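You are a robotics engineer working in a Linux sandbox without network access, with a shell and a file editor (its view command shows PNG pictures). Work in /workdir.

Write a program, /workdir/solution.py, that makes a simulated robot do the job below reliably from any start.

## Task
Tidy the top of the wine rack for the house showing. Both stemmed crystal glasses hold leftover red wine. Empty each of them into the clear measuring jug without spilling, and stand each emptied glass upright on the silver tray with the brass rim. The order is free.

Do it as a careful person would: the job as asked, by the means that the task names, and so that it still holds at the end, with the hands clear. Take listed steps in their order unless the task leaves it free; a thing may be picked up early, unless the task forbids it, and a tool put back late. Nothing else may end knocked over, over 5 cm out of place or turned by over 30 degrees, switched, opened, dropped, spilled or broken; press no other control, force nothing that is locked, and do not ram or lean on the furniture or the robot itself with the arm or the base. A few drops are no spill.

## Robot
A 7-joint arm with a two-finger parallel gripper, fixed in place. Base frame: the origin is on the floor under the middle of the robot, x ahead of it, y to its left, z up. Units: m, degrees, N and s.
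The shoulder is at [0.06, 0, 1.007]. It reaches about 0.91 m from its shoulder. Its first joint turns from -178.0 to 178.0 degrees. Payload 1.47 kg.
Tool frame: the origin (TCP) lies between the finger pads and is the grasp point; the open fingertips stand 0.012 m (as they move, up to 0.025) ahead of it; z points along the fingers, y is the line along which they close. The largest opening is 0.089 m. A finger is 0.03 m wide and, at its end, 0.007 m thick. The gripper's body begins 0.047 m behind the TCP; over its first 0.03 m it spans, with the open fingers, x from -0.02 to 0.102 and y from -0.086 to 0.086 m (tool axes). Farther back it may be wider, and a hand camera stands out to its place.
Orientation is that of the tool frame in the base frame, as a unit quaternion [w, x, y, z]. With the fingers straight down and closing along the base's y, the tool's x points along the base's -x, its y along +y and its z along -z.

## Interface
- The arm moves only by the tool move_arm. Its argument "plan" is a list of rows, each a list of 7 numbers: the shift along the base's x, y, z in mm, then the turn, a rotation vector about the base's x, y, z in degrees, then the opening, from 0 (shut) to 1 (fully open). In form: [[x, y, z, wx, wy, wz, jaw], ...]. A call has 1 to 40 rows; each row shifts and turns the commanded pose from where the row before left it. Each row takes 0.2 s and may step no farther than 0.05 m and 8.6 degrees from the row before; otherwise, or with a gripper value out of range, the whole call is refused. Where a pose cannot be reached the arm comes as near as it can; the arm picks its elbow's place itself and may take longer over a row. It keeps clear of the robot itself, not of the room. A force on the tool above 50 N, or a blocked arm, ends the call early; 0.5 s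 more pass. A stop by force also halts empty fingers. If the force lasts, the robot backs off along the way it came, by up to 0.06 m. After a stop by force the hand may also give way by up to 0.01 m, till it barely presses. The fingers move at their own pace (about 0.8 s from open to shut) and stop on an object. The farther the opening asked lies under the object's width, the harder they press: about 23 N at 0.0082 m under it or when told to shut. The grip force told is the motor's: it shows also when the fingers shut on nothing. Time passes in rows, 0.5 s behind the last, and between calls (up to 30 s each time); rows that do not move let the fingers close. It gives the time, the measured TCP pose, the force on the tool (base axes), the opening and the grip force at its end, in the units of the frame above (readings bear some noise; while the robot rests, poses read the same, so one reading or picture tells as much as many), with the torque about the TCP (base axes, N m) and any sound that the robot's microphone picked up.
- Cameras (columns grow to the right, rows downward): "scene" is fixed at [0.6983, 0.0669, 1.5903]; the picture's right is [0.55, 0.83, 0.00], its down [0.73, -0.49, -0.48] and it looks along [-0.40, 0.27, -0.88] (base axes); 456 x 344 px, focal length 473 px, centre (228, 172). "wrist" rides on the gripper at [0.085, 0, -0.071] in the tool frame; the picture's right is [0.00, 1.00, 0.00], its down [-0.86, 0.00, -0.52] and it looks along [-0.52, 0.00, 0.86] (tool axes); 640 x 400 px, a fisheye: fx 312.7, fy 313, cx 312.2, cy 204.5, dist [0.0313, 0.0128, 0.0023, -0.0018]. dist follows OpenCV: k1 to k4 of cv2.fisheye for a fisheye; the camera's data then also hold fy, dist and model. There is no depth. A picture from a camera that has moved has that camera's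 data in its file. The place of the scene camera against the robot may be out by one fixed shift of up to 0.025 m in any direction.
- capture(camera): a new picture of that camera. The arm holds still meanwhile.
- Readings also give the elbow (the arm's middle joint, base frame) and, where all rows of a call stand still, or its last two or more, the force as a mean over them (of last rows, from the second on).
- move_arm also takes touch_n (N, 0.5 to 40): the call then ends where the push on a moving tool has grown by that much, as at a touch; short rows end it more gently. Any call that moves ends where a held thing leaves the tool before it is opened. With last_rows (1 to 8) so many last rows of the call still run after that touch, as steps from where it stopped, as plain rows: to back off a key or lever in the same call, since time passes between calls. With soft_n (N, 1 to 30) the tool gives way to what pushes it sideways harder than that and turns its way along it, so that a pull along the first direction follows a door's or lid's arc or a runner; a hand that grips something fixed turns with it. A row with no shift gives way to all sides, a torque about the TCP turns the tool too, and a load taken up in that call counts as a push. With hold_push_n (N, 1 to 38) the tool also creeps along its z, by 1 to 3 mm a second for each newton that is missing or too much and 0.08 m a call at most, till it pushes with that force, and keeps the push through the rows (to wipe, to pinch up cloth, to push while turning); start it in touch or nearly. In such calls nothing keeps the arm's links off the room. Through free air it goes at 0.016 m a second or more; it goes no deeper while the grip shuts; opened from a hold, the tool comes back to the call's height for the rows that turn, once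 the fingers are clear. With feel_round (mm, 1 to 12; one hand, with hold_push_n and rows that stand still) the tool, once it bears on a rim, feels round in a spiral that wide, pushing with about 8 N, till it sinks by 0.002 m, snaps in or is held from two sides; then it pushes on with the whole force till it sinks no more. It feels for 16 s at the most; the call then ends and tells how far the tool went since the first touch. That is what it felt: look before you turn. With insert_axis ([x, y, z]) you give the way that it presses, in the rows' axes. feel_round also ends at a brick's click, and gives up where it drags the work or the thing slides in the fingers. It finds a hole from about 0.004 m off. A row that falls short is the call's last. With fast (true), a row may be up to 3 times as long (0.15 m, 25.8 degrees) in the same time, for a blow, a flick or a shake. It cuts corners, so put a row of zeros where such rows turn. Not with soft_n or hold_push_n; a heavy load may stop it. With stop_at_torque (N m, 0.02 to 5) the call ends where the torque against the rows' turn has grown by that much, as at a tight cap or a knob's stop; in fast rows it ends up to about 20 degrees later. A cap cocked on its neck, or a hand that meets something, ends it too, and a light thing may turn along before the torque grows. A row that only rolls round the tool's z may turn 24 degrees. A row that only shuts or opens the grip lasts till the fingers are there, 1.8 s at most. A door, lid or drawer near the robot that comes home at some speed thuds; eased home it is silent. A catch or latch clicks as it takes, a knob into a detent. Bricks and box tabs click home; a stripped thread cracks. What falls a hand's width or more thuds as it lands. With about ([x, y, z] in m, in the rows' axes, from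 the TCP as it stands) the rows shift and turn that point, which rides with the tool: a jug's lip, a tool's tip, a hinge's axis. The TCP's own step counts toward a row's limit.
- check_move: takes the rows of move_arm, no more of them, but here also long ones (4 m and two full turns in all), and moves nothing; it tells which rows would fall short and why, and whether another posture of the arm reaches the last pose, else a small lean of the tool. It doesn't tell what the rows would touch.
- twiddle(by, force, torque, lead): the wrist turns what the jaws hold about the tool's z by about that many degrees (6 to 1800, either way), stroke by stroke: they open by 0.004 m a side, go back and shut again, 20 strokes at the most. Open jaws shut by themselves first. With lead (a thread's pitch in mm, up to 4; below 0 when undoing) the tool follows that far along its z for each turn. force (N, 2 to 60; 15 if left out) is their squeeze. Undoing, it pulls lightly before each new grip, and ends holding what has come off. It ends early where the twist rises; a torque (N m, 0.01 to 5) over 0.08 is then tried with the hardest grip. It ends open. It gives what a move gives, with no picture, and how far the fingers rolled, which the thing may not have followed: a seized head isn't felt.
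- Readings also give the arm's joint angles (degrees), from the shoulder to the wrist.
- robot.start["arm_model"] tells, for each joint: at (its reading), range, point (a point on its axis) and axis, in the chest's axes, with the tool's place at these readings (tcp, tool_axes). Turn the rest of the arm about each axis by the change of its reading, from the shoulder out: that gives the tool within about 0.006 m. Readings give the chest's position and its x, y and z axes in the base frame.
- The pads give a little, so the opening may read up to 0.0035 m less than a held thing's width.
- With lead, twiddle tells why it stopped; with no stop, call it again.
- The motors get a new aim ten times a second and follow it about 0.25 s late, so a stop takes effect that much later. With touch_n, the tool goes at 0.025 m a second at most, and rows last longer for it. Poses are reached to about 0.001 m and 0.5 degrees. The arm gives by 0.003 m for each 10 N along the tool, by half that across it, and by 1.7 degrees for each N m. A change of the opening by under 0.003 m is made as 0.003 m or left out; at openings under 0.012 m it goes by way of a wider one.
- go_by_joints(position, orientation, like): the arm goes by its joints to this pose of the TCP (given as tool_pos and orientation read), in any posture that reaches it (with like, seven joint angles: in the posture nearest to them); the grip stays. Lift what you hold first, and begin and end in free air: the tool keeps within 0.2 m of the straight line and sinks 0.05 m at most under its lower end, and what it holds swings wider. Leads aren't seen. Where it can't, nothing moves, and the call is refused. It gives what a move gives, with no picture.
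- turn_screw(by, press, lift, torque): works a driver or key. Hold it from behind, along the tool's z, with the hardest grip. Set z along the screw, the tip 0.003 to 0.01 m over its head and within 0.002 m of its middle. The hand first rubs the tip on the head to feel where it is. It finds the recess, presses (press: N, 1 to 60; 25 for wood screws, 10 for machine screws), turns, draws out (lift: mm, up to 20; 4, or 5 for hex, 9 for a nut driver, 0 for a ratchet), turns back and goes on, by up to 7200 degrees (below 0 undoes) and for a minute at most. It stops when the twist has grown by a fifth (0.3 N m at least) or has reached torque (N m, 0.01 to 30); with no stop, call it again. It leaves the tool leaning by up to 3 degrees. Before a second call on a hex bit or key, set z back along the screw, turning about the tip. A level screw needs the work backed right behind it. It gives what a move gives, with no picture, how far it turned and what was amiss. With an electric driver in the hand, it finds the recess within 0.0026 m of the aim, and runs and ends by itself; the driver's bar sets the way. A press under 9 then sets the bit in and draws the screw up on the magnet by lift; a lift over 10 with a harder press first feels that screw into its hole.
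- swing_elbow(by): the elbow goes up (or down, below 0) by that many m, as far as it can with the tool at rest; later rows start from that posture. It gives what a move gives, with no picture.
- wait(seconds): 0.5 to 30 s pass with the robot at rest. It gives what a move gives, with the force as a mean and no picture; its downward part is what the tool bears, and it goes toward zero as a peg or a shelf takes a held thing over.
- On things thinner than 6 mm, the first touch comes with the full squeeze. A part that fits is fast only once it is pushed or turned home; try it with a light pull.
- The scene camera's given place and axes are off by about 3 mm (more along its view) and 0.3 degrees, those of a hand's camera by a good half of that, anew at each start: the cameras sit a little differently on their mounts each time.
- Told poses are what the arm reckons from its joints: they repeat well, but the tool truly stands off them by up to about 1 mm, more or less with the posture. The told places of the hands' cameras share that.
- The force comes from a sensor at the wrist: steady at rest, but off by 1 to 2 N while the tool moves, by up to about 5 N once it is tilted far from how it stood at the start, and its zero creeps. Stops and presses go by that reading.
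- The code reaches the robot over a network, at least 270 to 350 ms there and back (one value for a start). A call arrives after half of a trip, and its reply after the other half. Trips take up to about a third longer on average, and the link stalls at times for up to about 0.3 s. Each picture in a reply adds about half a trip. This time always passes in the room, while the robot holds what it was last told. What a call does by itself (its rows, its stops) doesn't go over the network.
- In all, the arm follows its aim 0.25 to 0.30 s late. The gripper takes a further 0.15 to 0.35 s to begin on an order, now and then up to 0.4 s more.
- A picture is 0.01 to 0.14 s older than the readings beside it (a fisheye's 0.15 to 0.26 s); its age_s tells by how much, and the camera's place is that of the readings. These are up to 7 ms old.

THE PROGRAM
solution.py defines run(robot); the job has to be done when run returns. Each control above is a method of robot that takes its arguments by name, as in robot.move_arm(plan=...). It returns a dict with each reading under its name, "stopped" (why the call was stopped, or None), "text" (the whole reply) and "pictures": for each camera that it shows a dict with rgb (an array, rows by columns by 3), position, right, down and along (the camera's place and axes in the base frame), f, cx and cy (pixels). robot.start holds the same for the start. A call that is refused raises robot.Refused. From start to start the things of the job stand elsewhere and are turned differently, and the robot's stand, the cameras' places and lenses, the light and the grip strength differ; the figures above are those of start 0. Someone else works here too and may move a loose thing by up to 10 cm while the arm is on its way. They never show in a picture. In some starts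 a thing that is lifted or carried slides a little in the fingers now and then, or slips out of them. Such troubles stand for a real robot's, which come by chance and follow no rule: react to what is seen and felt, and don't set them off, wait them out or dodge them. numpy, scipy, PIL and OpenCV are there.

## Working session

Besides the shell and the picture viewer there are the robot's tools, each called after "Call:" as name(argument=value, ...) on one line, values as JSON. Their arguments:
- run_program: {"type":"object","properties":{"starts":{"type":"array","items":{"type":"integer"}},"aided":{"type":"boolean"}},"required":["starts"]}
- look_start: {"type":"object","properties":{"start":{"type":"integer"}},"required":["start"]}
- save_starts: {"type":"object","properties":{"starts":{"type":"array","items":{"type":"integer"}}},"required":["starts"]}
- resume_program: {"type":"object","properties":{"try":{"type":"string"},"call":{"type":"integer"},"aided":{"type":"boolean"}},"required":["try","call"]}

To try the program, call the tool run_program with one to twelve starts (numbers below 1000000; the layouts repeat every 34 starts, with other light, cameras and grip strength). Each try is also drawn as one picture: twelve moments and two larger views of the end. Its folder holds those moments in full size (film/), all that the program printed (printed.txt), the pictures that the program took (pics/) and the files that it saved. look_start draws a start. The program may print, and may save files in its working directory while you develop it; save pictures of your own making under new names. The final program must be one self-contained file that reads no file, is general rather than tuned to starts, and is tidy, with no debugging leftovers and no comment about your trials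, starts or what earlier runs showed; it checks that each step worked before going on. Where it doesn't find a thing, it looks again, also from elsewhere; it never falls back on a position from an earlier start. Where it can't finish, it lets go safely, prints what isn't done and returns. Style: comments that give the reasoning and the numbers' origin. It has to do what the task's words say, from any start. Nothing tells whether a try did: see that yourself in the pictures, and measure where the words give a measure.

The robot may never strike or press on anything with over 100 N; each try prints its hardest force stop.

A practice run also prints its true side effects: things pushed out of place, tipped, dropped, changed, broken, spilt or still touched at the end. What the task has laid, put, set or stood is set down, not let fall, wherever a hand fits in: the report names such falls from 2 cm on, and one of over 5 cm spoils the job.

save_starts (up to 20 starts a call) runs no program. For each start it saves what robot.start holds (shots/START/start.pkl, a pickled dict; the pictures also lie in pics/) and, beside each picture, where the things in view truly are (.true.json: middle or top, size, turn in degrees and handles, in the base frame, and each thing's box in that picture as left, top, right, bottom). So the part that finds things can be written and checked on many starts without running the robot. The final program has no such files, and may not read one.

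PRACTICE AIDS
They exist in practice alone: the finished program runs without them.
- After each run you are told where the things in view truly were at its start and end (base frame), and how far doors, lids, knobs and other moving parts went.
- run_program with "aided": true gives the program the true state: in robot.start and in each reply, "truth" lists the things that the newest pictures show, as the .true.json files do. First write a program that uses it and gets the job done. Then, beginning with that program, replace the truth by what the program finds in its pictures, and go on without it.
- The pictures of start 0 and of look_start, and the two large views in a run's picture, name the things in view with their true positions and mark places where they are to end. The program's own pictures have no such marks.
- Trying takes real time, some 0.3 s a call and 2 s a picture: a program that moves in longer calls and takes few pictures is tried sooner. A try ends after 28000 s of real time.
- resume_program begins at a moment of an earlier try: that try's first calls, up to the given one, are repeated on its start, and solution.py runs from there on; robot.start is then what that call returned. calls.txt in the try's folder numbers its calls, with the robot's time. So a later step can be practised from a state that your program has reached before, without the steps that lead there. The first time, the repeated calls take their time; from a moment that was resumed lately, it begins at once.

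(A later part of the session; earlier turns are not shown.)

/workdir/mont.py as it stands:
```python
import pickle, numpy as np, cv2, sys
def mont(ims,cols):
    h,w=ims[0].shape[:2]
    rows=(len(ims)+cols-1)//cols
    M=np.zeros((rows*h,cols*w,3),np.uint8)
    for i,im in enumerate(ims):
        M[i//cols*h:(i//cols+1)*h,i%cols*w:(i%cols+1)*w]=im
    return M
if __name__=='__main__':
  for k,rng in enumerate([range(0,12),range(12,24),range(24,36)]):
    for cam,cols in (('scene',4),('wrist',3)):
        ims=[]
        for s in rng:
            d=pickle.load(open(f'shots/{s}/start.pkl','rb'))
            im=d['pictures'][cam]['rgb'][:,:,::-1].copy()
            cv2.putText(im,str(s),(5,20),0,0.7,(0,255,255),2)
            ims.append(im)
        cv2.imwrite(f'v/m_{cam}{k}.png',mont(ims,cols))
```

View /workdir/v/m_scene0.png

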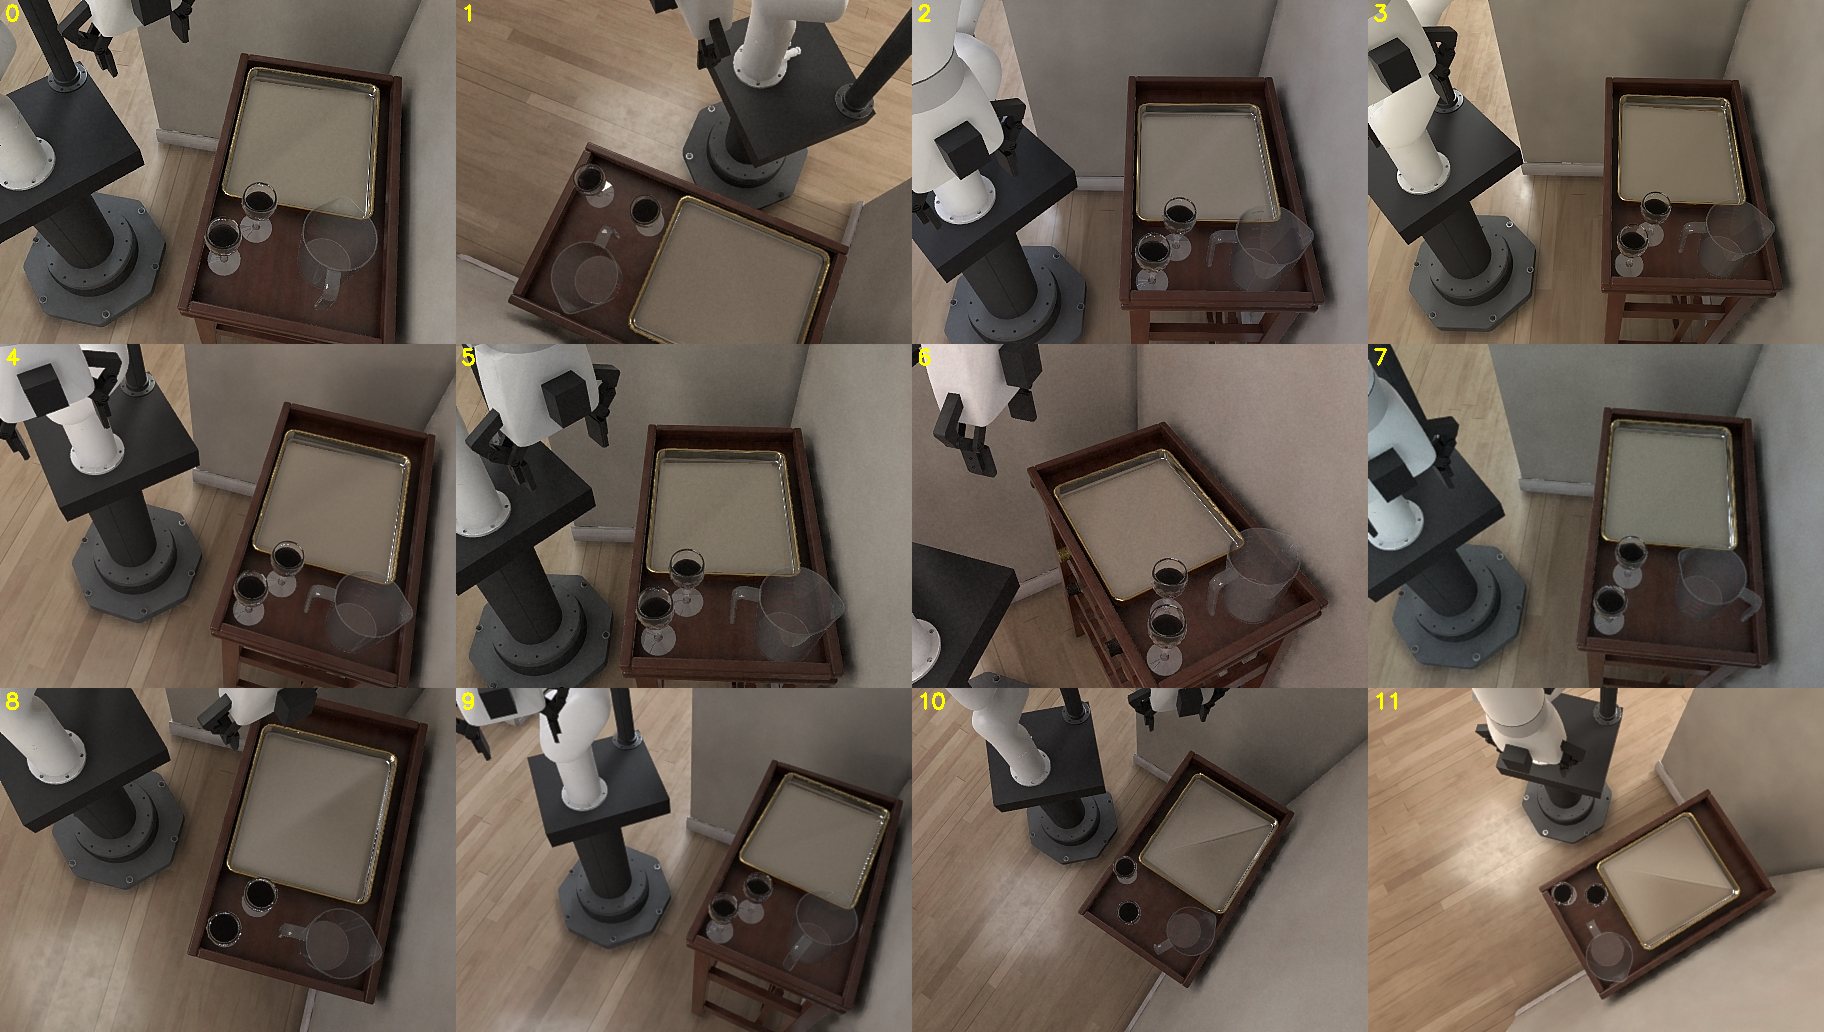

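View /workdir/v/m_scene1.png

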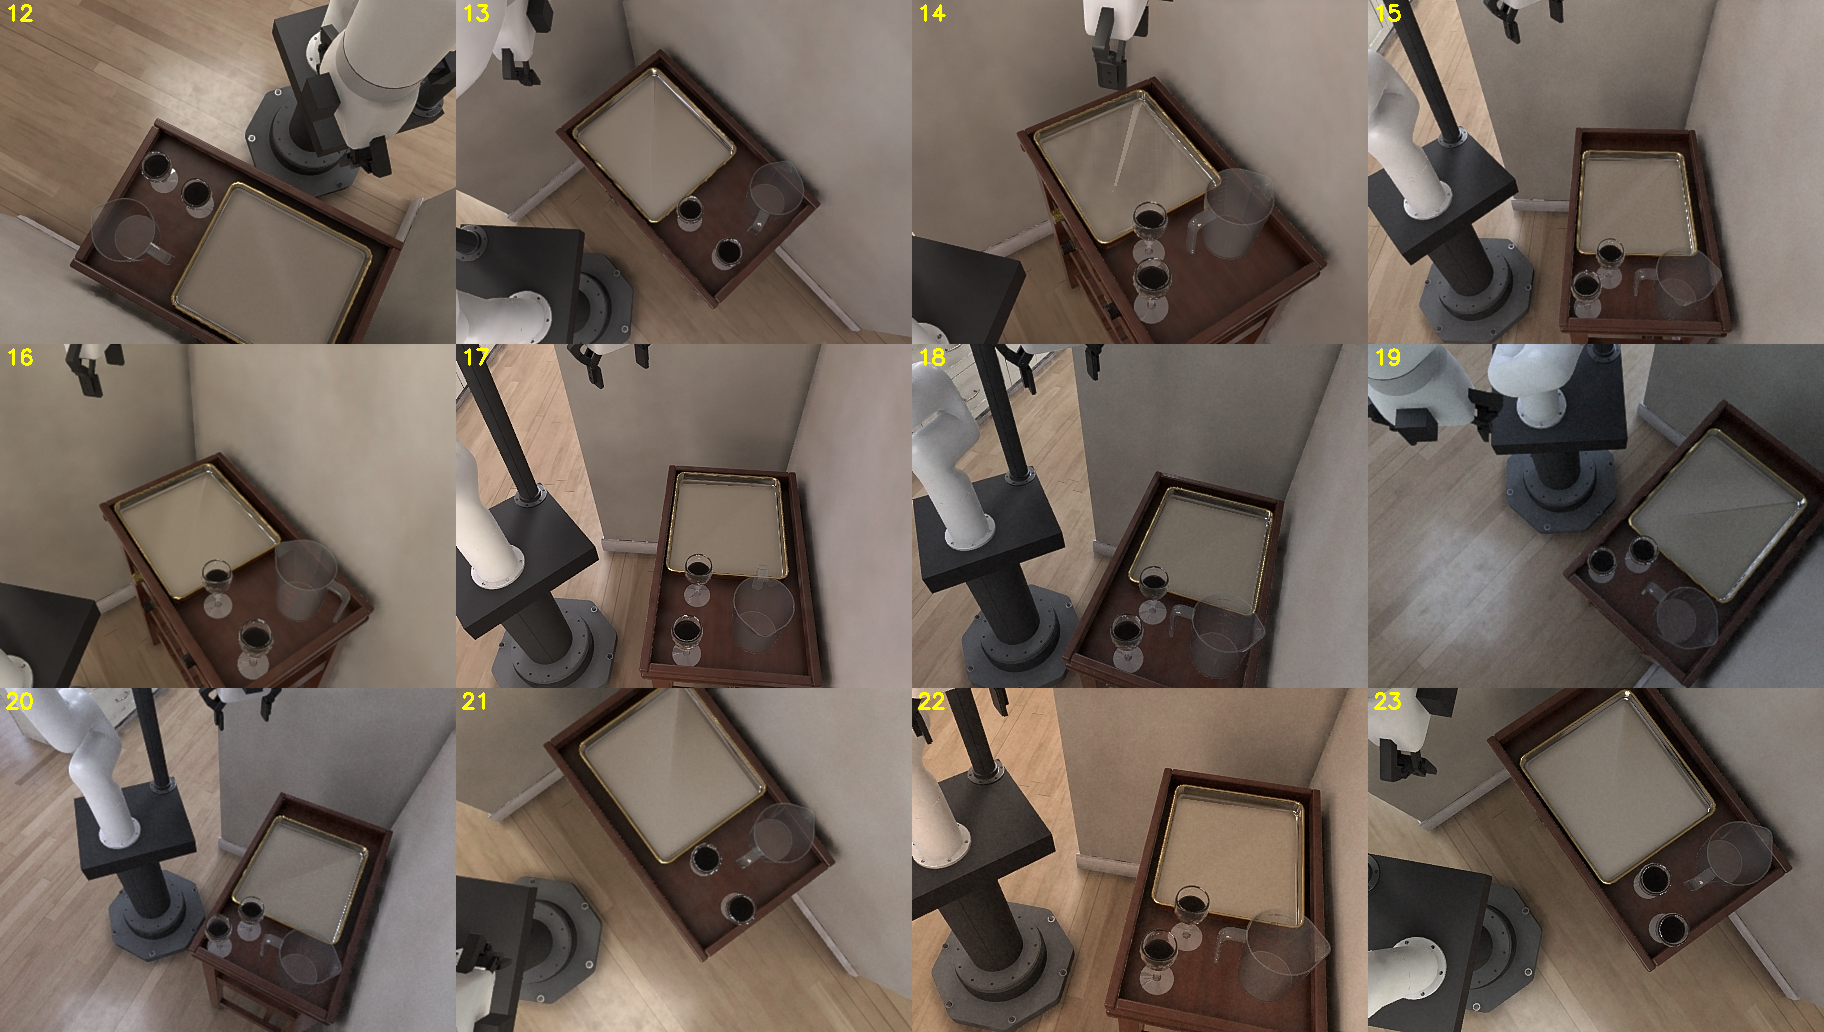

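View /workdir/v/m_wrist0.png

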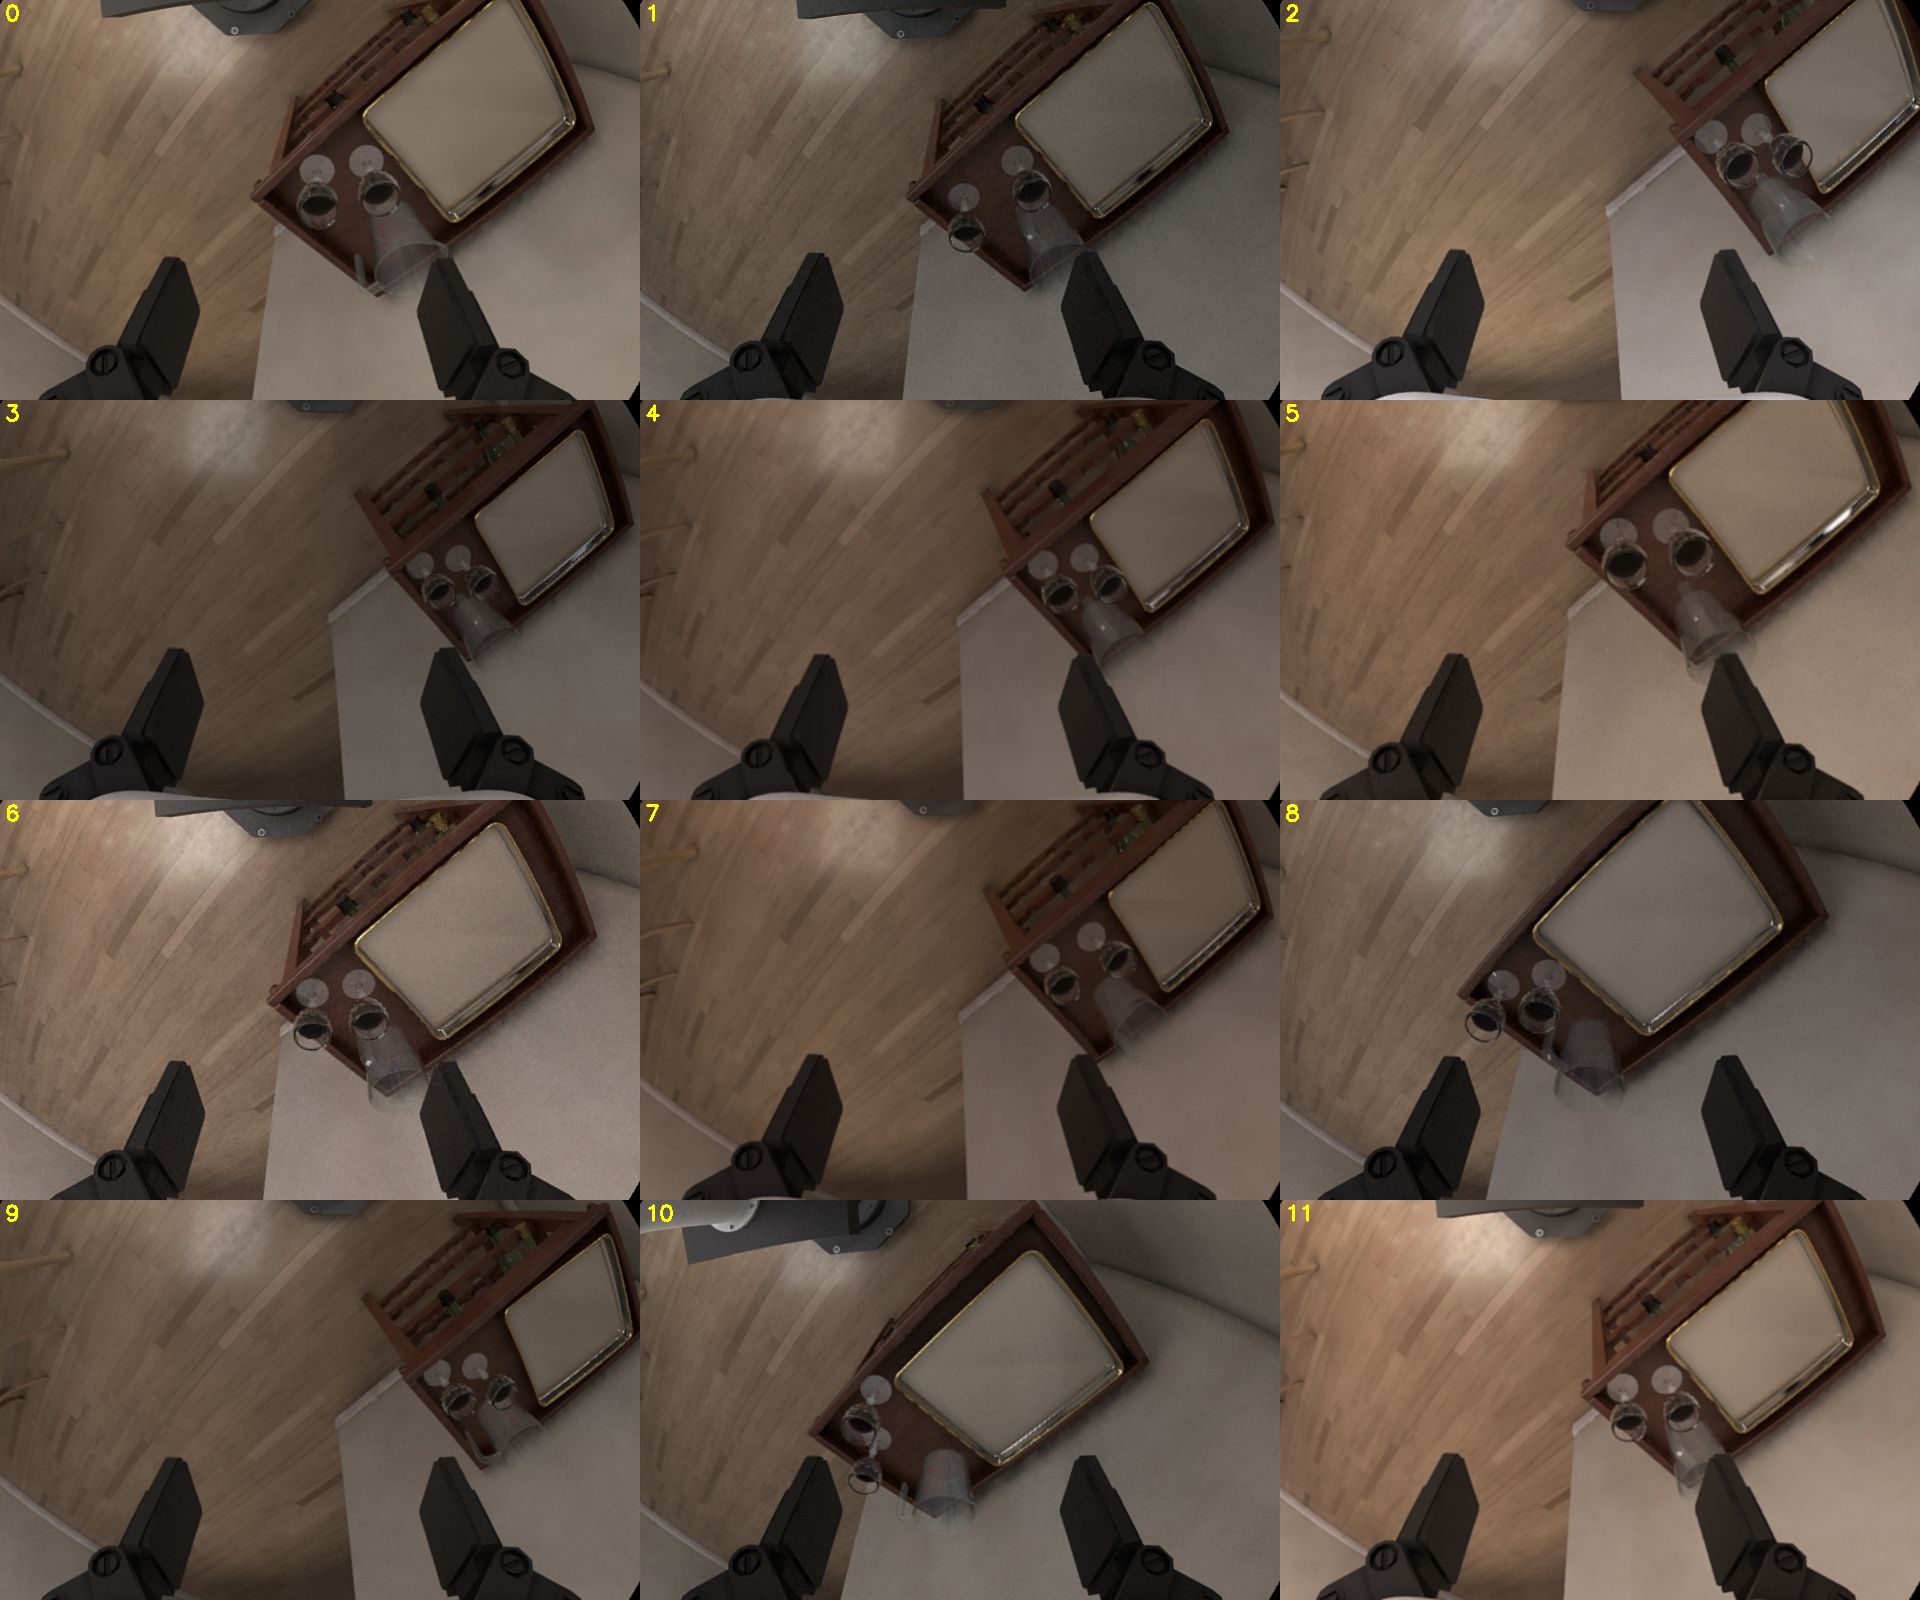

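```bash
cd /workdir; cat > solution.py <<'E'
import numpy as np, pickle
from scipy.spatial.transform import Rotation as Rot

def quat_R(q): return Rot.from_quat([q[1],q[2],q[3],q[0]]).as_matrix()
def tool_R(yaw,pitch):
    """fingers point along heading yaw, pitch degrees below level; camera on the upper side"""
    a,p=np.radians([yaw,pitch])
    z=np.array([np.cos(a)*np.cos(p),np.sin(a)*np.cos(p),-np.sin(p)])
    x=np.array([np.cos(a)*np.sin(p),np.sin(a)*np.sin(p),np.cos(p)])
    return np.column_stack([x,np.cross(z,x),z])
def run(robot):
    st=robot.start
    print(st['truth'])
    P=np.array(st['tool_pos']);R=quat_R(st['orientation'])
    log=[]
    def go(p,r):
        nonlocal P,R
        d=np.array(p)-P; w=Rot.from_matrix(r@R.T).as_rotvec(degrees=True)
        n=int(max(np.linalg.norm(d)/0.04,np.linalg.norm(w)/8,1))+1
        rows=[list(d*1000/n)+list(w/n)+[1.0]]*n
        c=robot.check_move(plan=rows[:40]); print('check',c['text'])
        o=robot.move_arm(plan=rows)
        print(o['text']); print(o.keys(), list(o['pictures']))
        P=np.array(o['tool_pos']);R=quat_R(o['orientation'])
        c=robot.capture(camera='wrist')
        log.append(c)
        return o
    T=st['truth']
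    if isinstance(T,dict): T=T['things']
    g=[np.array(t['centre']) for t in T if 'glass' in t['name']]
    j=[np.array(t['centre']) for t in T if 'jug' in t['name']][0]
    g.sort(key=lambda p:p[1])
    Rd=quat_R([0,0,1,0])
    go([0.50,0.28,1.10],Rd)
    go([0.58,0.32,1.02],Rd)
    go([0.40,0.42,1.10],Rd)
    go([0.38,0.15,1.15],Rot.from_euler('z',90,degrees=True).as_matrix()@Rd)
    go([0.40,0.15,1.10],tool_R(0,90))
    go([0.40,0.15,1.05],tool_R(30,50))
    u=np.array([np.cos(.5),np.sin(.5),0])
    go(g[0]-0.10*u+[0,0,0.10],tool_R(30,30))
    go(g[0]-0.08*u+[0,0,0.05],tool_R(30,15))
    go(g[0]-0.07*u+[0,0,0.02],tool_R(30,0))
    log.append(robot.capture(camera='scene'))
    pickle.dump(log,open('log.pkl','wb'))
E
```

```text
(no output)
```

Call:
run_program(starts=[2], aided=true)

```text
start 2: the program ran to its end; ended at 25 s after 28 calls; force stops 0; side effects: none; picture: runs/003_start2/film.png
truly, at the start (base frame, m): crystal wine glass middle [0.47, 0.152, 0.804], turned 135.0 degrees; measuring jug middle [0.584, 0.301, 0.807], turned -135.0 degrees; brass-rimmed tray top [0.35, 0.435, 0.74], turned 135.0 degrees; crystal wine glass middle [0.451, 0.239, 0.804], turned 152.0 degrees
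truly, at the end (base frame, m): crystal wine glass middle [0.47, 0.152, 0.804], turned 135.0 degrees; measuring jug middle [0.584, 0.301, 0.807], turned -135.0 degrees; brass-rimmed tray top [0.35, 0.435, 0.74], turned 135.0 degrees; crystal wine glass middle [0.451, 0.239, 0.804], turned 152.0 degrees; brass-rimmed tray middle [0.35, 0.435, 0.75], turned 135.0 degrees
s allow a turn about the tool's z of: [0.0, -110.0]
chest position: [-0.0, -0.0001, 1.0069]
chest axes: [[1.0, 0.0, 0.0], [0.0, 1.0, 0.0], [0.0, 0.0, 1.0]]
dict_keys(['stopped', 'text', 't', 'tool_pos', 'orientation', 'ft_force', 'wrist_torque', 'width', 'grasp_force', 'joint angles', 'elbow', 'out of reach, approached as far as the arm can', "joints allow a turn about the tool's z of", 'chest position', 'chest axes', 'truth', 'pictures']) []
check would fall short: row 1, 2, 3, 4 (row 1: the arm would meet the robot's body; short by 0.037 m and 7.0 degrees; another posture of the arm reaches the last pose)
t: 22.1
tool_pos: [0.3936, 0.1338, 0.9989]
orientation: [-0.101, 0.886, 0.237, 0.385]
ft_force: [0.5, 0.1, -0.7]
wrist_torque: [0.0, -0.02, 0.01]
width: 0.0888
grasp_force: 0.0
joint angles: [-55.4, -102.5, 49.0, 167.0, 96.9, 93.5, -64.8]
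elbow: [-0.074, 0.2641, 0.9771]
out of reach, approached as far as the arm can: row 1 (row 1: the arm would meet the robot's body; short by 0.037 m and 7.0 degrees)
joints allow a turn about the tool's z of: [0.0, -110.0]
chest position: [-0.0, -0.0001, 1.0069]
chest axes: [[1.0, 0.0, 0.0], [0.0, 1.0, 0.0], [0.0, 0.0, 1.0]]
dict_keys(['stopped', 'text', 't', 'tool_pos', 'orientation', 'ft_force', 'wrist_torque', 'width', 'grasp_force', 'joint angles', 'elbow', 'out of reach, approached as far as the arm can', "joints allow a turn about the tool's z of", 'chest position', 'chest axes', 'truth', 'pictures']) []
check would fall short: row 1, 2, 3, 4, 5, 6 (row 1: the arm would meet the robot's body; short by 0.029 m and 7.0 degrees; another posture of the arm reaches the last pose)
t: 23.9
tool_pos: [0.3936, 0.1338, 0.9989]
orientation: [-0.101, 0.886, 0.237, 0.385]
ft_force: [0.7, 0.1, -0.8]
wrist_torque: [0.01, 0.0, 0.02]
width: 0.0888
grasp_force: 0.0
joint angles: [-55.4, -102.5, 49.0, 167.0, 96.9, 93.5, -64.8]
elbow: [-0.074, 0.2641, 0.9771]
out of reach, approached as far as the arm can: row 1 (row 1: the arm would meet the robot's body; short by 0.029 m and 7.0 degrees)
joints allow a turn about the tool's z of: [0.0, -110.0]
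chest position: [-0.0, -0.0001, 1.0069]
chest axes: [[1.0, 0.0, 0.0], [0.0, 1.0, 0.0], [0.0, 0.0, 1.0]]
dict_keys(['stopped', 'text', 't', 'tool_pos', 'orientation', 'ft_force', 'wrist_torque', 'width', 'grasp_force', 'joint angles', 'elbow', 'out of reach, approached as far as the arm can', "joints allow a turn about the tool's z of", 'chest position', 'chest axes', 'truth', 'pictures']) []
```

```bash
cd /workdir; ls -R runs/003_start2 | head -60; cat runs/003_start2/calls.txt | cut -c1-150 | head -8; grep -E "^(check|joint|tool_pos|out of|elbow)" runs/003_start2/printed.txt | cut -c1-220; head -c 900 runs/003_start2/printed.txt
```

```text
runs/003_start2:
calls.txt
film
film.png
log.pkl
pics
printed.txt
solution.py

runs/003_start2/film:
00_0s.png
01_5s.png
02_5s.png
03_11s.png
04_11s.png
05_18s.png
06_18s.png
07_24s.png
08_24s.png
09_25s.png
10_25s.png
11_25s.png

runs/003_start2/pics:
000_scene.json
000_scene.png
000_wrist.json
000_wrist.png
003_wrist.json
003_wrist.png
007_wrist.json
007_wrist.png
010_wrist.json
010_wrist.png
014_wrist.json
014_wrist.png
017_wrist.json
017_wrist.png
021_wrist.json
021_wrist.png
024_wrist.json
024_wrist.png
027_wrist.json
027_wrist.png
031_wrist.json
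031_wrist.png
032_scene.json
032_scene.png
1 0.2 s check_move
2 3.0 s move_arm
3 3.3 s capture
4 3.8 s check_move
5 5.3 s move_arm
6 5.6 s capture
7 6.0 s check_move
8 7.1 s move_arm
check every row is in reach
tool_pos: [0.5001, 0.2792, 1.1002]
joint angles: [-93.8, -60.5, 67.4, 78.6, 62.4, 115.1, 175.4]
elbow: [0.1239, 0.2408, 1.1691]
joints allow a turn about the tool's z of: [0.0, -360.0]
check would fall short: row 3, 4 (row 3: joint 7 at its end (1 is at the shoulder); short by 0.022 m and 0.0 degrees; another posture of the arm reaches the last pose)
tool_pos: [0.5444, 0.3028, 1.0541]
joint angles: [-109.9, -80.4, 51.9, 72.0, 92.2, 129.1, 175.3]
elbow: [0.1959, 0.2522, 1.088]
out of reach, approached as far as the arm can: row 3 (row 3: joint 7 at its end (1 is at the shoulder); short by 0.022 m and 0.0 degrees)
joints allow a turn about the tool's z of: [0.0, -350.0]
check would fall short: row 1, 2, 3, 4, 5 (row 1: joint 7 at its end (1 is at the shoulder); short by 0.033 m and 0.0 degrees; another posture of the arm reaches the last pose)
tool_pos: [0.5405, 0.3066, 1.0542]
joint angles: [-109.2, -80.5, 51.9, 72.5, 92.0, 129.1, 175.6]
elbow: [0.1921, 0.2542, 1.087]
out of reach, approached as far as the arm can: row 1 (row 1: joint 7 at its end (1 is at the shoulder); short by 0.033 m and 0.0 degrees)
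joints allow a turn about the tool's z of: [0.0, -350.0]
check every row is in reach
tool_pos: [0.3789, 0.1496, 1.1505]
joint angles: [-93.6, -74.9, 37.2, 100.8, 55.8, 134.8, 53.3]
elbow: [0.109, 0.2702, 1.1241]
joints allow a turn about the tool's z of: [120.0, -270.0]
check every row is in reach
tool_pos: [0.4015, 0.1503, 1.0997]
joint angles: [-78.0, -65.9, 49.6, 109.7, 50.0, 114.8, -25.9]
elbow: [0.046, 0.2559, 1.158]
joints allow a turn about the tool's z of: [220.0, -180.0]
check every row is in reach
tool_pos: [0.3992, 0.15, 1.0503]
joint angles: [-61.4, -92.4, 40.9, 152.8, 83.4, 96.5, -62.4]
elbow: [-0.051, 0.275, 1.035]
joints allow a turn about the tool's z of: [230.0, -20.0]
check would fall short: row 2, 3, 4 (row 2: the arm would meet the robot's body; short by 0.023 m and 3.0 degrees; another posture of the arm reaches the last pose)
tool_pos: [0.3935, 0.1337, 0.9997]
joint angles: [-55.5, -102.5, 48.8, 166.9, 96.8, 93.6, -64.9]
elbow: [-0.074, 0.2641, 0.9771]
out of reach, approached as far as the arm can: row 2 (row 2: the arm would meet the robot's body; short by 0.023 m and 3.0 degrees)
joints allow a turn about the tool's z of: [0.0, -110.0]
check would fall short: row 1, 2, 3, 4 (row 1: the arm would meet the robot's body; short by 0.037 m and 7.0 degrees; another posture of the arm reaches the last pose)
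tool_pos: [0.3936, 0.1338, 0.9989]
joint angles: [-55.4, -102.5, 49.0, 167.0, 96.9, 93.5, -64.8]
elbow: [-0.074, 0.2641, 0.9771]
out of reach, approached as far as the arm can: row 1 (row 1: the arm would meet the robot's body; short by 0.037 m and 7.0 degrees)
joints allow a turn about the tool's z of: [0.0, -110.0]
check would fall short: row 1, 2, 3, 4, 5, 6 (row 1: the arm would meet the robot's body; short by 0.029 m and 7.0 degrees; another posture of the arm reaches the last pose)
tool_pos: [0.3936, 0.1338, 0.9989]
joint angles: [-55.4, -102.5, 49.0, 167.0, 96.9, 93.5, -64.8]
elbow: [-0.074, 0.2641, 0.9771]
out of reach, approached as far as the arm can: row 1 (row 1: the arm would meet the robot's body; short by 0.029 m and 7.0 degrees)
joints allow a turn about the tool's z of: [0.0, -110.0]
[{'name': 'crystal wine glass', 'centre': [0.47, 0.152, 0.804], 'size': [0.062, 0.062, 0.138], 'yaw': 135.0, 'tilt': 0, 'foot_top_z': [0.735, 0.873]}, {'name': 'measuring jug', 'centre': [0.584, 0.301, 0.807], 'size': [0.173, 0.12, 0.145], 'yaw': -135.0, 'tilt': 0, 'foot_top_z': [0.735, 0.88], 'handles': [[0.527, 0.244, 0.815]]}, {'name': 'brass-rimmed tray', 'top': [0.35, 0.435, 0.74], 'size': [0.3, 0.26], 'yaw': 135.0}, {'name': 'crystal wine glass', 'centre': [0.451, 0.239, 0.804], 'size': [0.062, 0.062, 0.138], 'yaw': 152.0, 'tilt': 0, 'foot_top_z': [0.735, 0.873]}]
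check every row is in reach
t: 3.0
tool_pos: [0.5001, 0.2792, 1.1002]
orientation: [0.001, 0.001, 1.0, -0.002]
ft_force: [0.5, -0.3, 0.2]
wrist_torque: [0.03, 0.07, 0.0]
width: 0.0888
grasp_force: 0.0
joint angles: [-93.8, -60.5, 67.4, 78.6, 62.4, 115.1, 175.4]
elbow: [0.1239, 0.2408, 1.1691]
joints allow a turn about the
```

View /workdir/runs/003_start2/film.png

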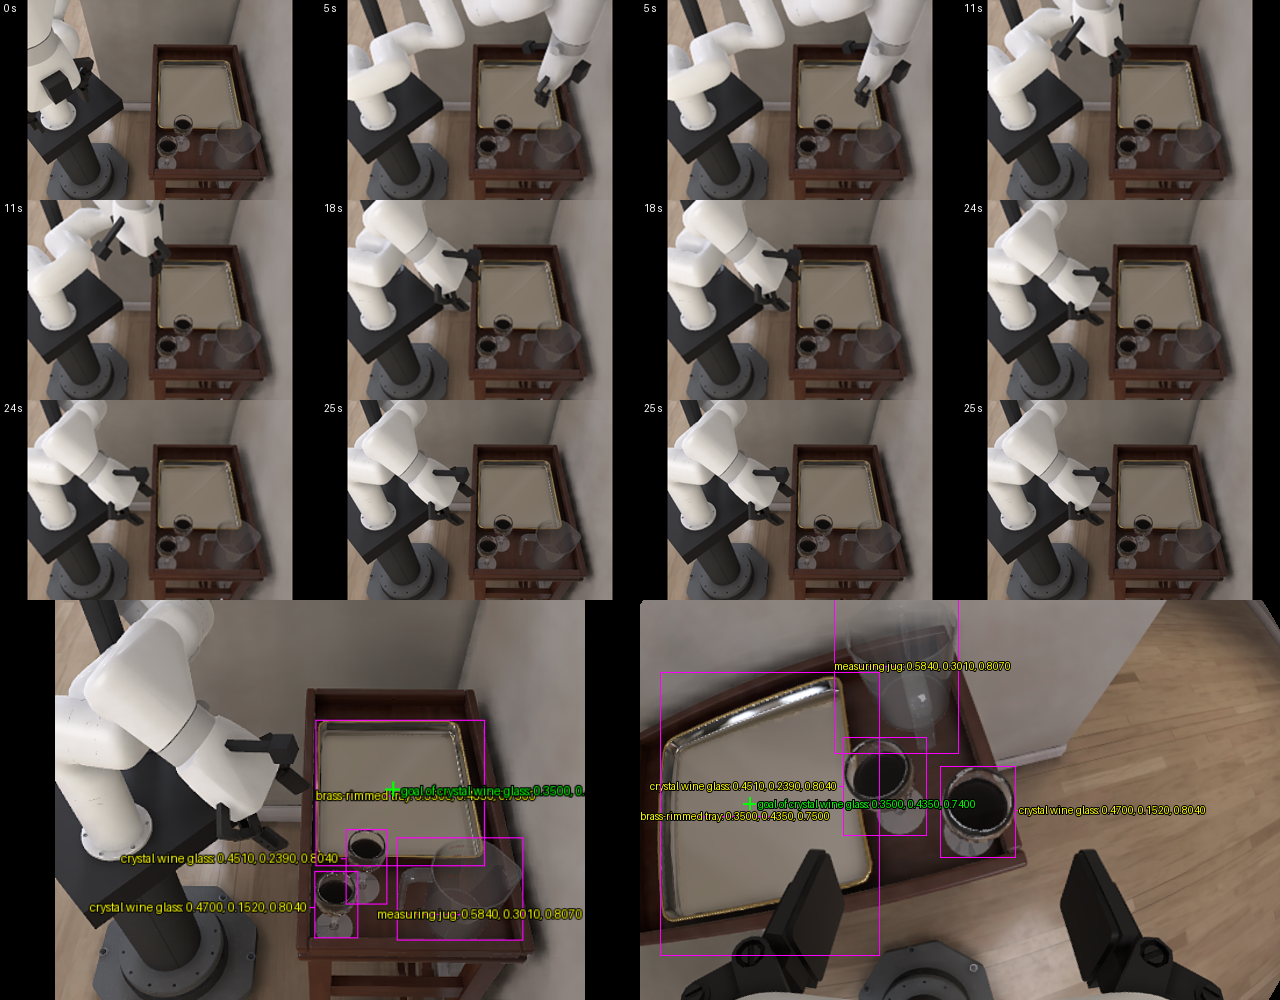

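```bash
cd /workdir; python3 -c "
import cv2,numpy as np
from mont import mont
ims=[cv2.imread(f'runs/003_start2/pics/{i:03d}_wrist.png') for i in (3,7,14,17,21,24)]
cv2.imwrite('v/a.png',mont(ims,2))
"; for s in 0 1 2 3 4 5 6 7 8 9 10 11 12 13 14 15 16; do python3 -c "
import pickle
d=pickle.load(open('shots/$s/start.pkl','rb')); print($s,d['joint angles'],d['elbow'])"; done
```

```text
0 [44.7, -23.7, -2.4, 106.0, -1.0, 97.8, -137.6] [0.0121, -0.051, 1.2961]
1 [61.6, -36.2, -17.4, 106.9, -10.7, 107.7, -135.9] [0.0109, -0.124, 1.273]
2 [-82.1, -41.6, 41.4, 105.8, 27.2, 105.9, 139.4] [0.0722, 0.168, 1.2519]
3 [-99.4, -38.3, 45.2, 80.4, 32.0, 124.2, 138.2] [0.122, 0.1439, 1.2599]
4 [-104.0, -44.7, 46.5, 88.5, 36.2, 120.2, 133.0] [0.141, 0.1659, 1.241]
5 [79.6, -29.1, -50.5, 98.7, -22.4, 99.9, -151.2] [0.079, -0.1189, 1.2792]
6 [56.7, -37.4, -15.7, 111.6, -9.8, 104.6, -138.4] [-0.004, -0.1231, 1.2701]
7 [82.4, -35.3, -40.1, 90.7, -24.4, 115.5, -143.2] [0.0759, -0.1398, 1.2689]
8 [40.3, -4.4, 0.9, 88.0, 0.0, 96.4, -138.8] [0.082, 0.0199, 1.3031]
9 [-100.4, -39.6, 44.2, 86.3, 31.0, 120.3, 133.3] [0.125, 0.149, 1.2569]
10 [62.3, -5.7, 0.7, 86.8, 0.1, 99.0, -117.1] [0.0701, 0.0212, 1.3041]
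11 [59.0, -35.3, -16.1, 106.0, -9.6, 108.0, -137.2] [0.006, -0.1169, 1.275]
12 [53.1, -11.3, 0.6, 82.2, 0.2, 109.2, -126.2] [0.0559, -0.004, 1.3049]
13 [74.3, -1.5, 1.2, 81.1, 0.0, 100.3, -104.6] [0.071, 0.044, 1.301]
14 [43.4, -4.9, 0.9, 81.2, 0.1, 103.6, -135.8] [0.0791, 0.0188, 1.3028]
15 [50.7, -14.1, 0.9, 84.6, 0.2, 109.5, -128.3] [0.046, -0.0149, 1.3038]
16 [66.9, -5.0, 1.4, 84.8, 0.1, 100.2, -111.7] [0.0691, 0.0251, 1.3029]
```

View /workdir/v/a.png

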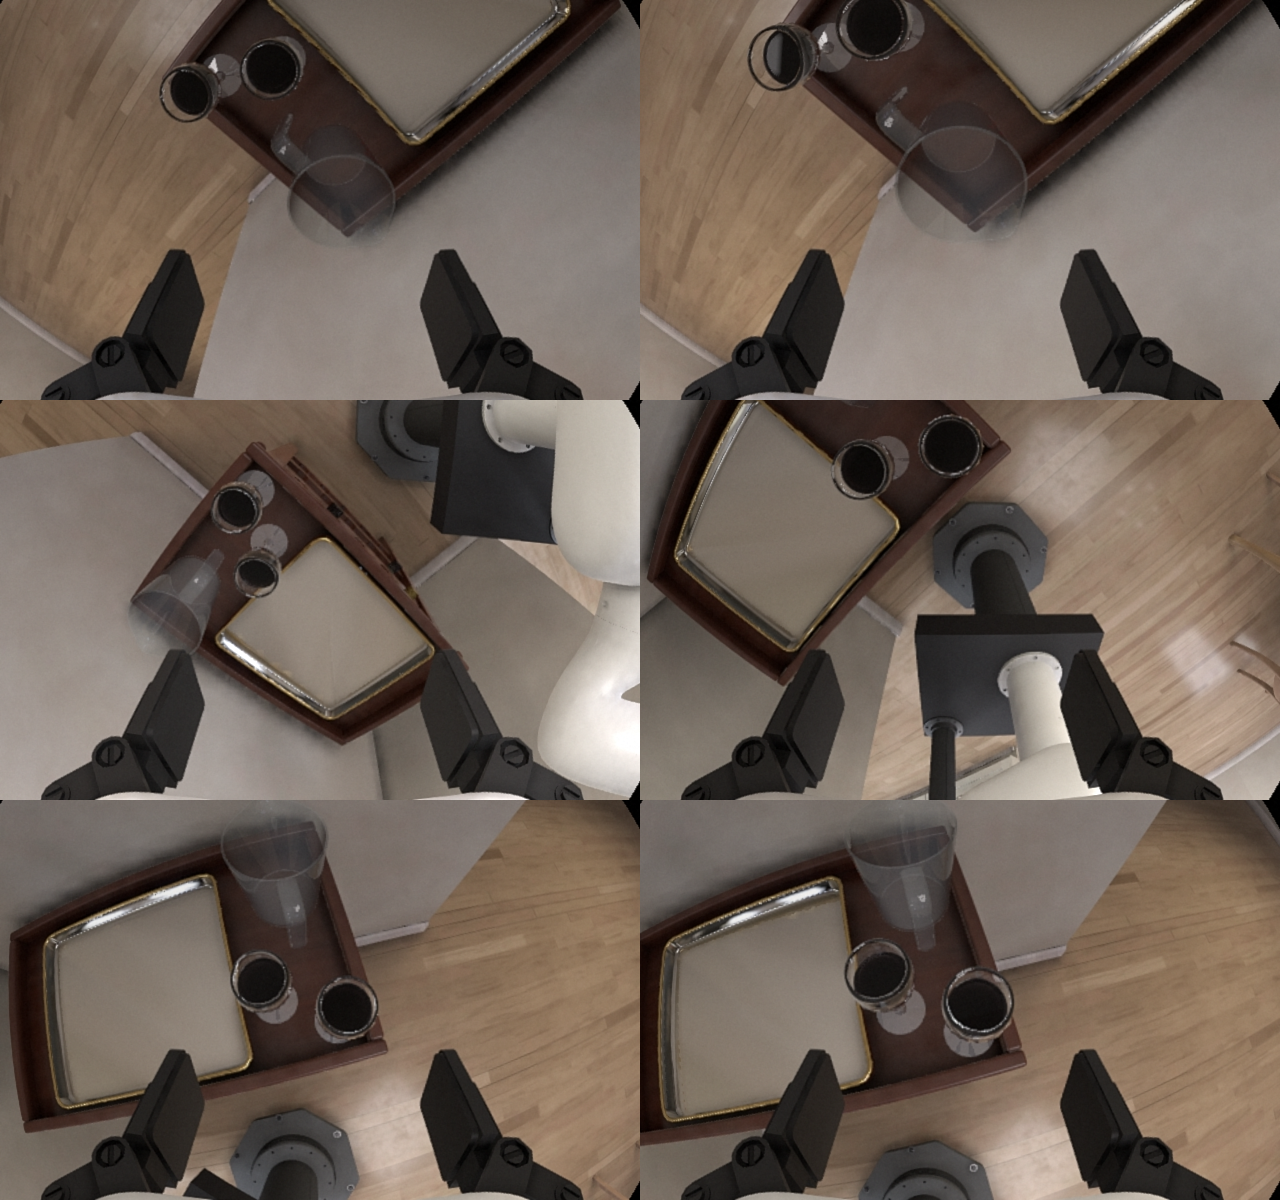

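```bash
cd /workdir; cat > lib.py <<'E'
import numpy as np, cv2, json, pickle
from scipy.spatial.transform import Rotation as Rot
def quat_R(q): return Rot.from_quat([q[1],q[2],q[3],q[0]]).as_matrix()
def loadpic(path):
    c=json.load(open(path+'.json')); c['rgb']=cv2.imread(path+'.png')[:,:,::-1].copy(); return c
def proj(c,P):
    P=np.asarray(P,float); d=P-np.array(c['position'])
    x=d@np.array(c['right']); y=d@np.array(c['down']); z=d@np.array(c['along'])
    if c.get('model')=='fisheye':
        r=np.hypot(x,y)+1e-12; t=np.arctan2(r,z); k=c['dist']; t2=t*t
        s=t*(1+t2*(k[0]+t2*(k[1]+t2*(k[2]+t2*k[3]))))/r
        return np.stack([c['cx']+c['f']*x*s,c['cy']+c['fy']*y*s],-1)
    return np.stack([c['cx']+c['f']*x/z,c['cy']+c['f']*y/z],-1)
def ray(c,uv):
    uv=np.asarray(uv,float)
    a=(uv[...,0]-c['cx'])/c['f']; b=(uv[...,1]-c['cy'])/c.get('fy',c['f'])
    if c.get('model')=='fisheye':
        td=np.hypot(a,b)+1e-12; t=td.copy(); k=c['dist']
        for _ in range(12):
            t2=t*t; t=td/(1+t2*(k[0]+t2*(k[1]+t2*(k[2]+t2*k[3]))))
        v=np.stack([np.sin(t)*a/td,np.sin(t)*b/td,np.cos(t)],-1)
    else:
        v=np.stack([a,b,np.ones_like(a)],-1); v/=np.linalg.norm(v,axis=-1,keepdims=True)
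    return v@np.array([c['right'],c['down'],c['along']])
def hit(c,uv,z):
    r=ray(c,uv); p=np.array(c['position']); return p+r*((z-p[2])/r[...,2])[...,None]
U=np.array([-1,1,0])/2**.5; V=np.array([1,1,0])/2**.5
def ortho(c,org,ax,ay,nx,ny,res):
    X,Y=np.meshgrid(np.arange(nx)*res,np.arange(ny)*res)
    P=np.array(org)+X[...,None]*ax+Y[...,None]*ay
    uv=proj(c,P).astype(np.float32)
    return cv2.remap(c['rgb'],uv[...,0],uv[...,1],cv2.INTER_CUBIC)
def tri(cs,uvs):
    A=np.zeros((3,3));b=np.zeros(3)
    for c,uv in zip(cs,uvs):
        r=ray(c,uv);M=np.eye(3)-np.outer(r,r);A+=M;b+=M@np.array(c['position'])
    p=np.linalg.solve(A,b)
    return p,[np.linalg.norm(proj(c,p)-uv).round(1) for c,uv in zip(cs,uvs)]
def tool_R(yaw,pitch):
    a,p=np.radians([yaw,pitch])
    z=np.array([np.cos(a)*np.cos(p),np.sin(a)*np.cos(p),-np.sin(p)])
    x=np.array([np.cos(a)*np.sin(p),np.sin(a)*np.sin(p),np.cos(p)])
    return np.column_stack([x,np.cross(z,x),z])
def rot(ax,a):
    K=np.array([[0,-ax[2],ax[1]],[ax[2],0,-ax[0]],[-ax[1],ax[0],0]])
    return np.eye(3)+np.sin(a)*K+(1-np.cos(a))*K@K
class Arm:
    def __init__(s,st):
        m=st['arm_model']; s.c=np.array(st['chest position'])
        s.q0=np.radians(m['at']); s.lim=np.radians(m['range']); s.pt=np.array(m['point'])+s.c
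        s.ax=np.array(m['axis']); s.ax/=np.linalg.norm(s.ax,axis=1,keepdims=True)
        s.tcp=np.array(m['tcp'])+s.c; s.R0=np.array(m['tool_axes']).T
    def fk(s,q):
        R=np.eye(3);t=np.zeros(3);pts=[];axs=[]
        for i in range(7):
            pts.append(R@s.pt[i]+t);axs.append(R@s.ax[i])
            r=rot(s.ax[i],q[i]-s.q0[i]); t=t+R@(s.pt[i]-r@s.pt[i]); R=R@r
        return R@s.tcp+t,R@s.R0,np.array(pts),np.array(axs)
E
python3 -c "
from lib import *
np.set_printoptions(precision=4,suppress=True)
st=pickle.load(open('shots/2/start.pkl','rb'));A=Arm(st)
log=pickle.load(open('runs/003_start2/log.pkl','rb'))
print(log[0].keys())
print(log[0]['text'])
for x in A.fk(np.zeros(7)): print(x)
for x in A.fk(np.radians([-61.4, -92.4, 40.9, 152.8, 83.4, 96.5, -62.4])): print(x)
print(tool_R(30,50))
cs={i:loadpic(f'runs/003_start2/pics/{i:03d}_wrist') for i in (0,3,7,14,17,21,24)}
def uv(p): return np.array([p@U,p@V,p[2]])
print('wall end floor',uv(hit(cs[21],[428,131],0)),uv(hit(cs[24],[425,158],0)),uv(hit(cs[14],[131,40],0.0)))
print('wall end',tri([cs[21],cs[24],cs[14]],[[427,124],[423,148],[132,36]]))
print('short wall end',uv(hit(cs[14],[474,138],0)),uv(hit(cs[17],[257,225],0)))
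ims=[]
for i,z in ((14,.77),(21,.77),(14,.735),(21,.735)):
    im=ortho(cs[i],0.42*U+0.70*V+[0,0,z],-U,-V,750,400,0.001)
    for k in range(0,750,50): cv2.line(im,(k+20,0),(k+20,8),(255,255,0)); cv2.putText(im,'%.2f'%(0.42-(k+20)/1000),(k,20),0,0.35,(255,255,0))
    for k in range(0,400,50): cv2.line(im,(0,k),(8,k),(255,255,0)); cv2.putText(im,'%.2f'%(0.70-(k)/1000),(10,k+4),0,0.35,(255,255,0))
    ims.append(im[:,:,::-1])
from mont import mont
cv2.imwrite('v/a.png',mont(ims,2))
for p in ([0.47, 0.152, 0.804],[0.584, 0.301, 0.807],[0.35, 0.435, 0.74],[0.451, 0.239, 0.804]): print(uv(np.array(p)))
"
```

```text
dict_keys(['stopped', 'text', 'taken', 'truth', 'pictures'])
taken
[-0.0408 -0.0002  1.8892]
[[-1.      0.0001  0.0002]
 [-0.0001 -1.     -0.0001]
 [ 0.0002 -0.0001  1.    ]]
[[ 0.06   -0.0001  1.0069]
 [ 0.06   -0.0001  1.0069]
 [ 0.06   -0.0001  1.2999]
 [ 0.1126 -0.0001  1.2999]
 [ 0.0352 -0.0002  1.6425]
 [ 0.0352 -0.0002  1.6425]
 [-0.0408 -0.0002  1.7394]]
[[ 0.      0.      1.    ]
 [-0.      1.      0.    ]
 [ 0.0001 -0.      1.    ]
 [-0.      1.      0.    ]
 [ 0.0002 -0.0001  1.    ]
 [-0.0001  1.      0.0001]
 [ 0.0002 -0.0001  1.    ]]
[0.3991 0.1505 1.0501]
[[ 0.6619  0.4995  0.5589]
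 [ 0.3805 -0.8663  0.3236]
 [ 0.6459 -0.0015 -0.7634]]
[[ 0.06   -0.0001  1.0069]
 [ 0.06   -0.0001  1.0069]
 [-0.0802  0.2569  0.9946]
 [-0.0507  0.2749  1.0343]
 [ 0.2042  0.1156  1.2158]
 [ 0.2042  0.1156  1.2158]
 [ 0.3154  0.102   1.1644]]
[[ 0.      0.      1.    ]
 [ 0.878   0.4787  0.    ]
 [-0.4783  0.8772 -0.0418]
 [ 0.6767  0.3378 -0.6542]
 [ 0.6812 -0.6243  0.3824]
 [ 0.3551  0.7385  0.5731]
 [ 0.5589  0.3236 -0.7634]]
[[ 0.6634  0.5     0.5567]
 [ 0.383  -0.866   0.3214]
 [ 0.6428  0.     -0.766 ]]
wall end floor [-0.7717  0.7613  0.    ] [-0.762   0.7514  0.    ] [-0.7722  0.809   0.    ]
wall end (array([ 1.1587,  0.0048, -0.0794]), [np.float64(1.3), np.float64(0.9), np.float64(0.5)])
short wall end [0.5461 0.0837 0.    ] [0.5208 0.0515 0.    ]
[-0.2249  0.4398  0.804 ]
[-0.2001  0.6258  0.807 ]
[0.0601 0.5551 0.74  ]
[-0.1499  0.4879  0.804 ]
```

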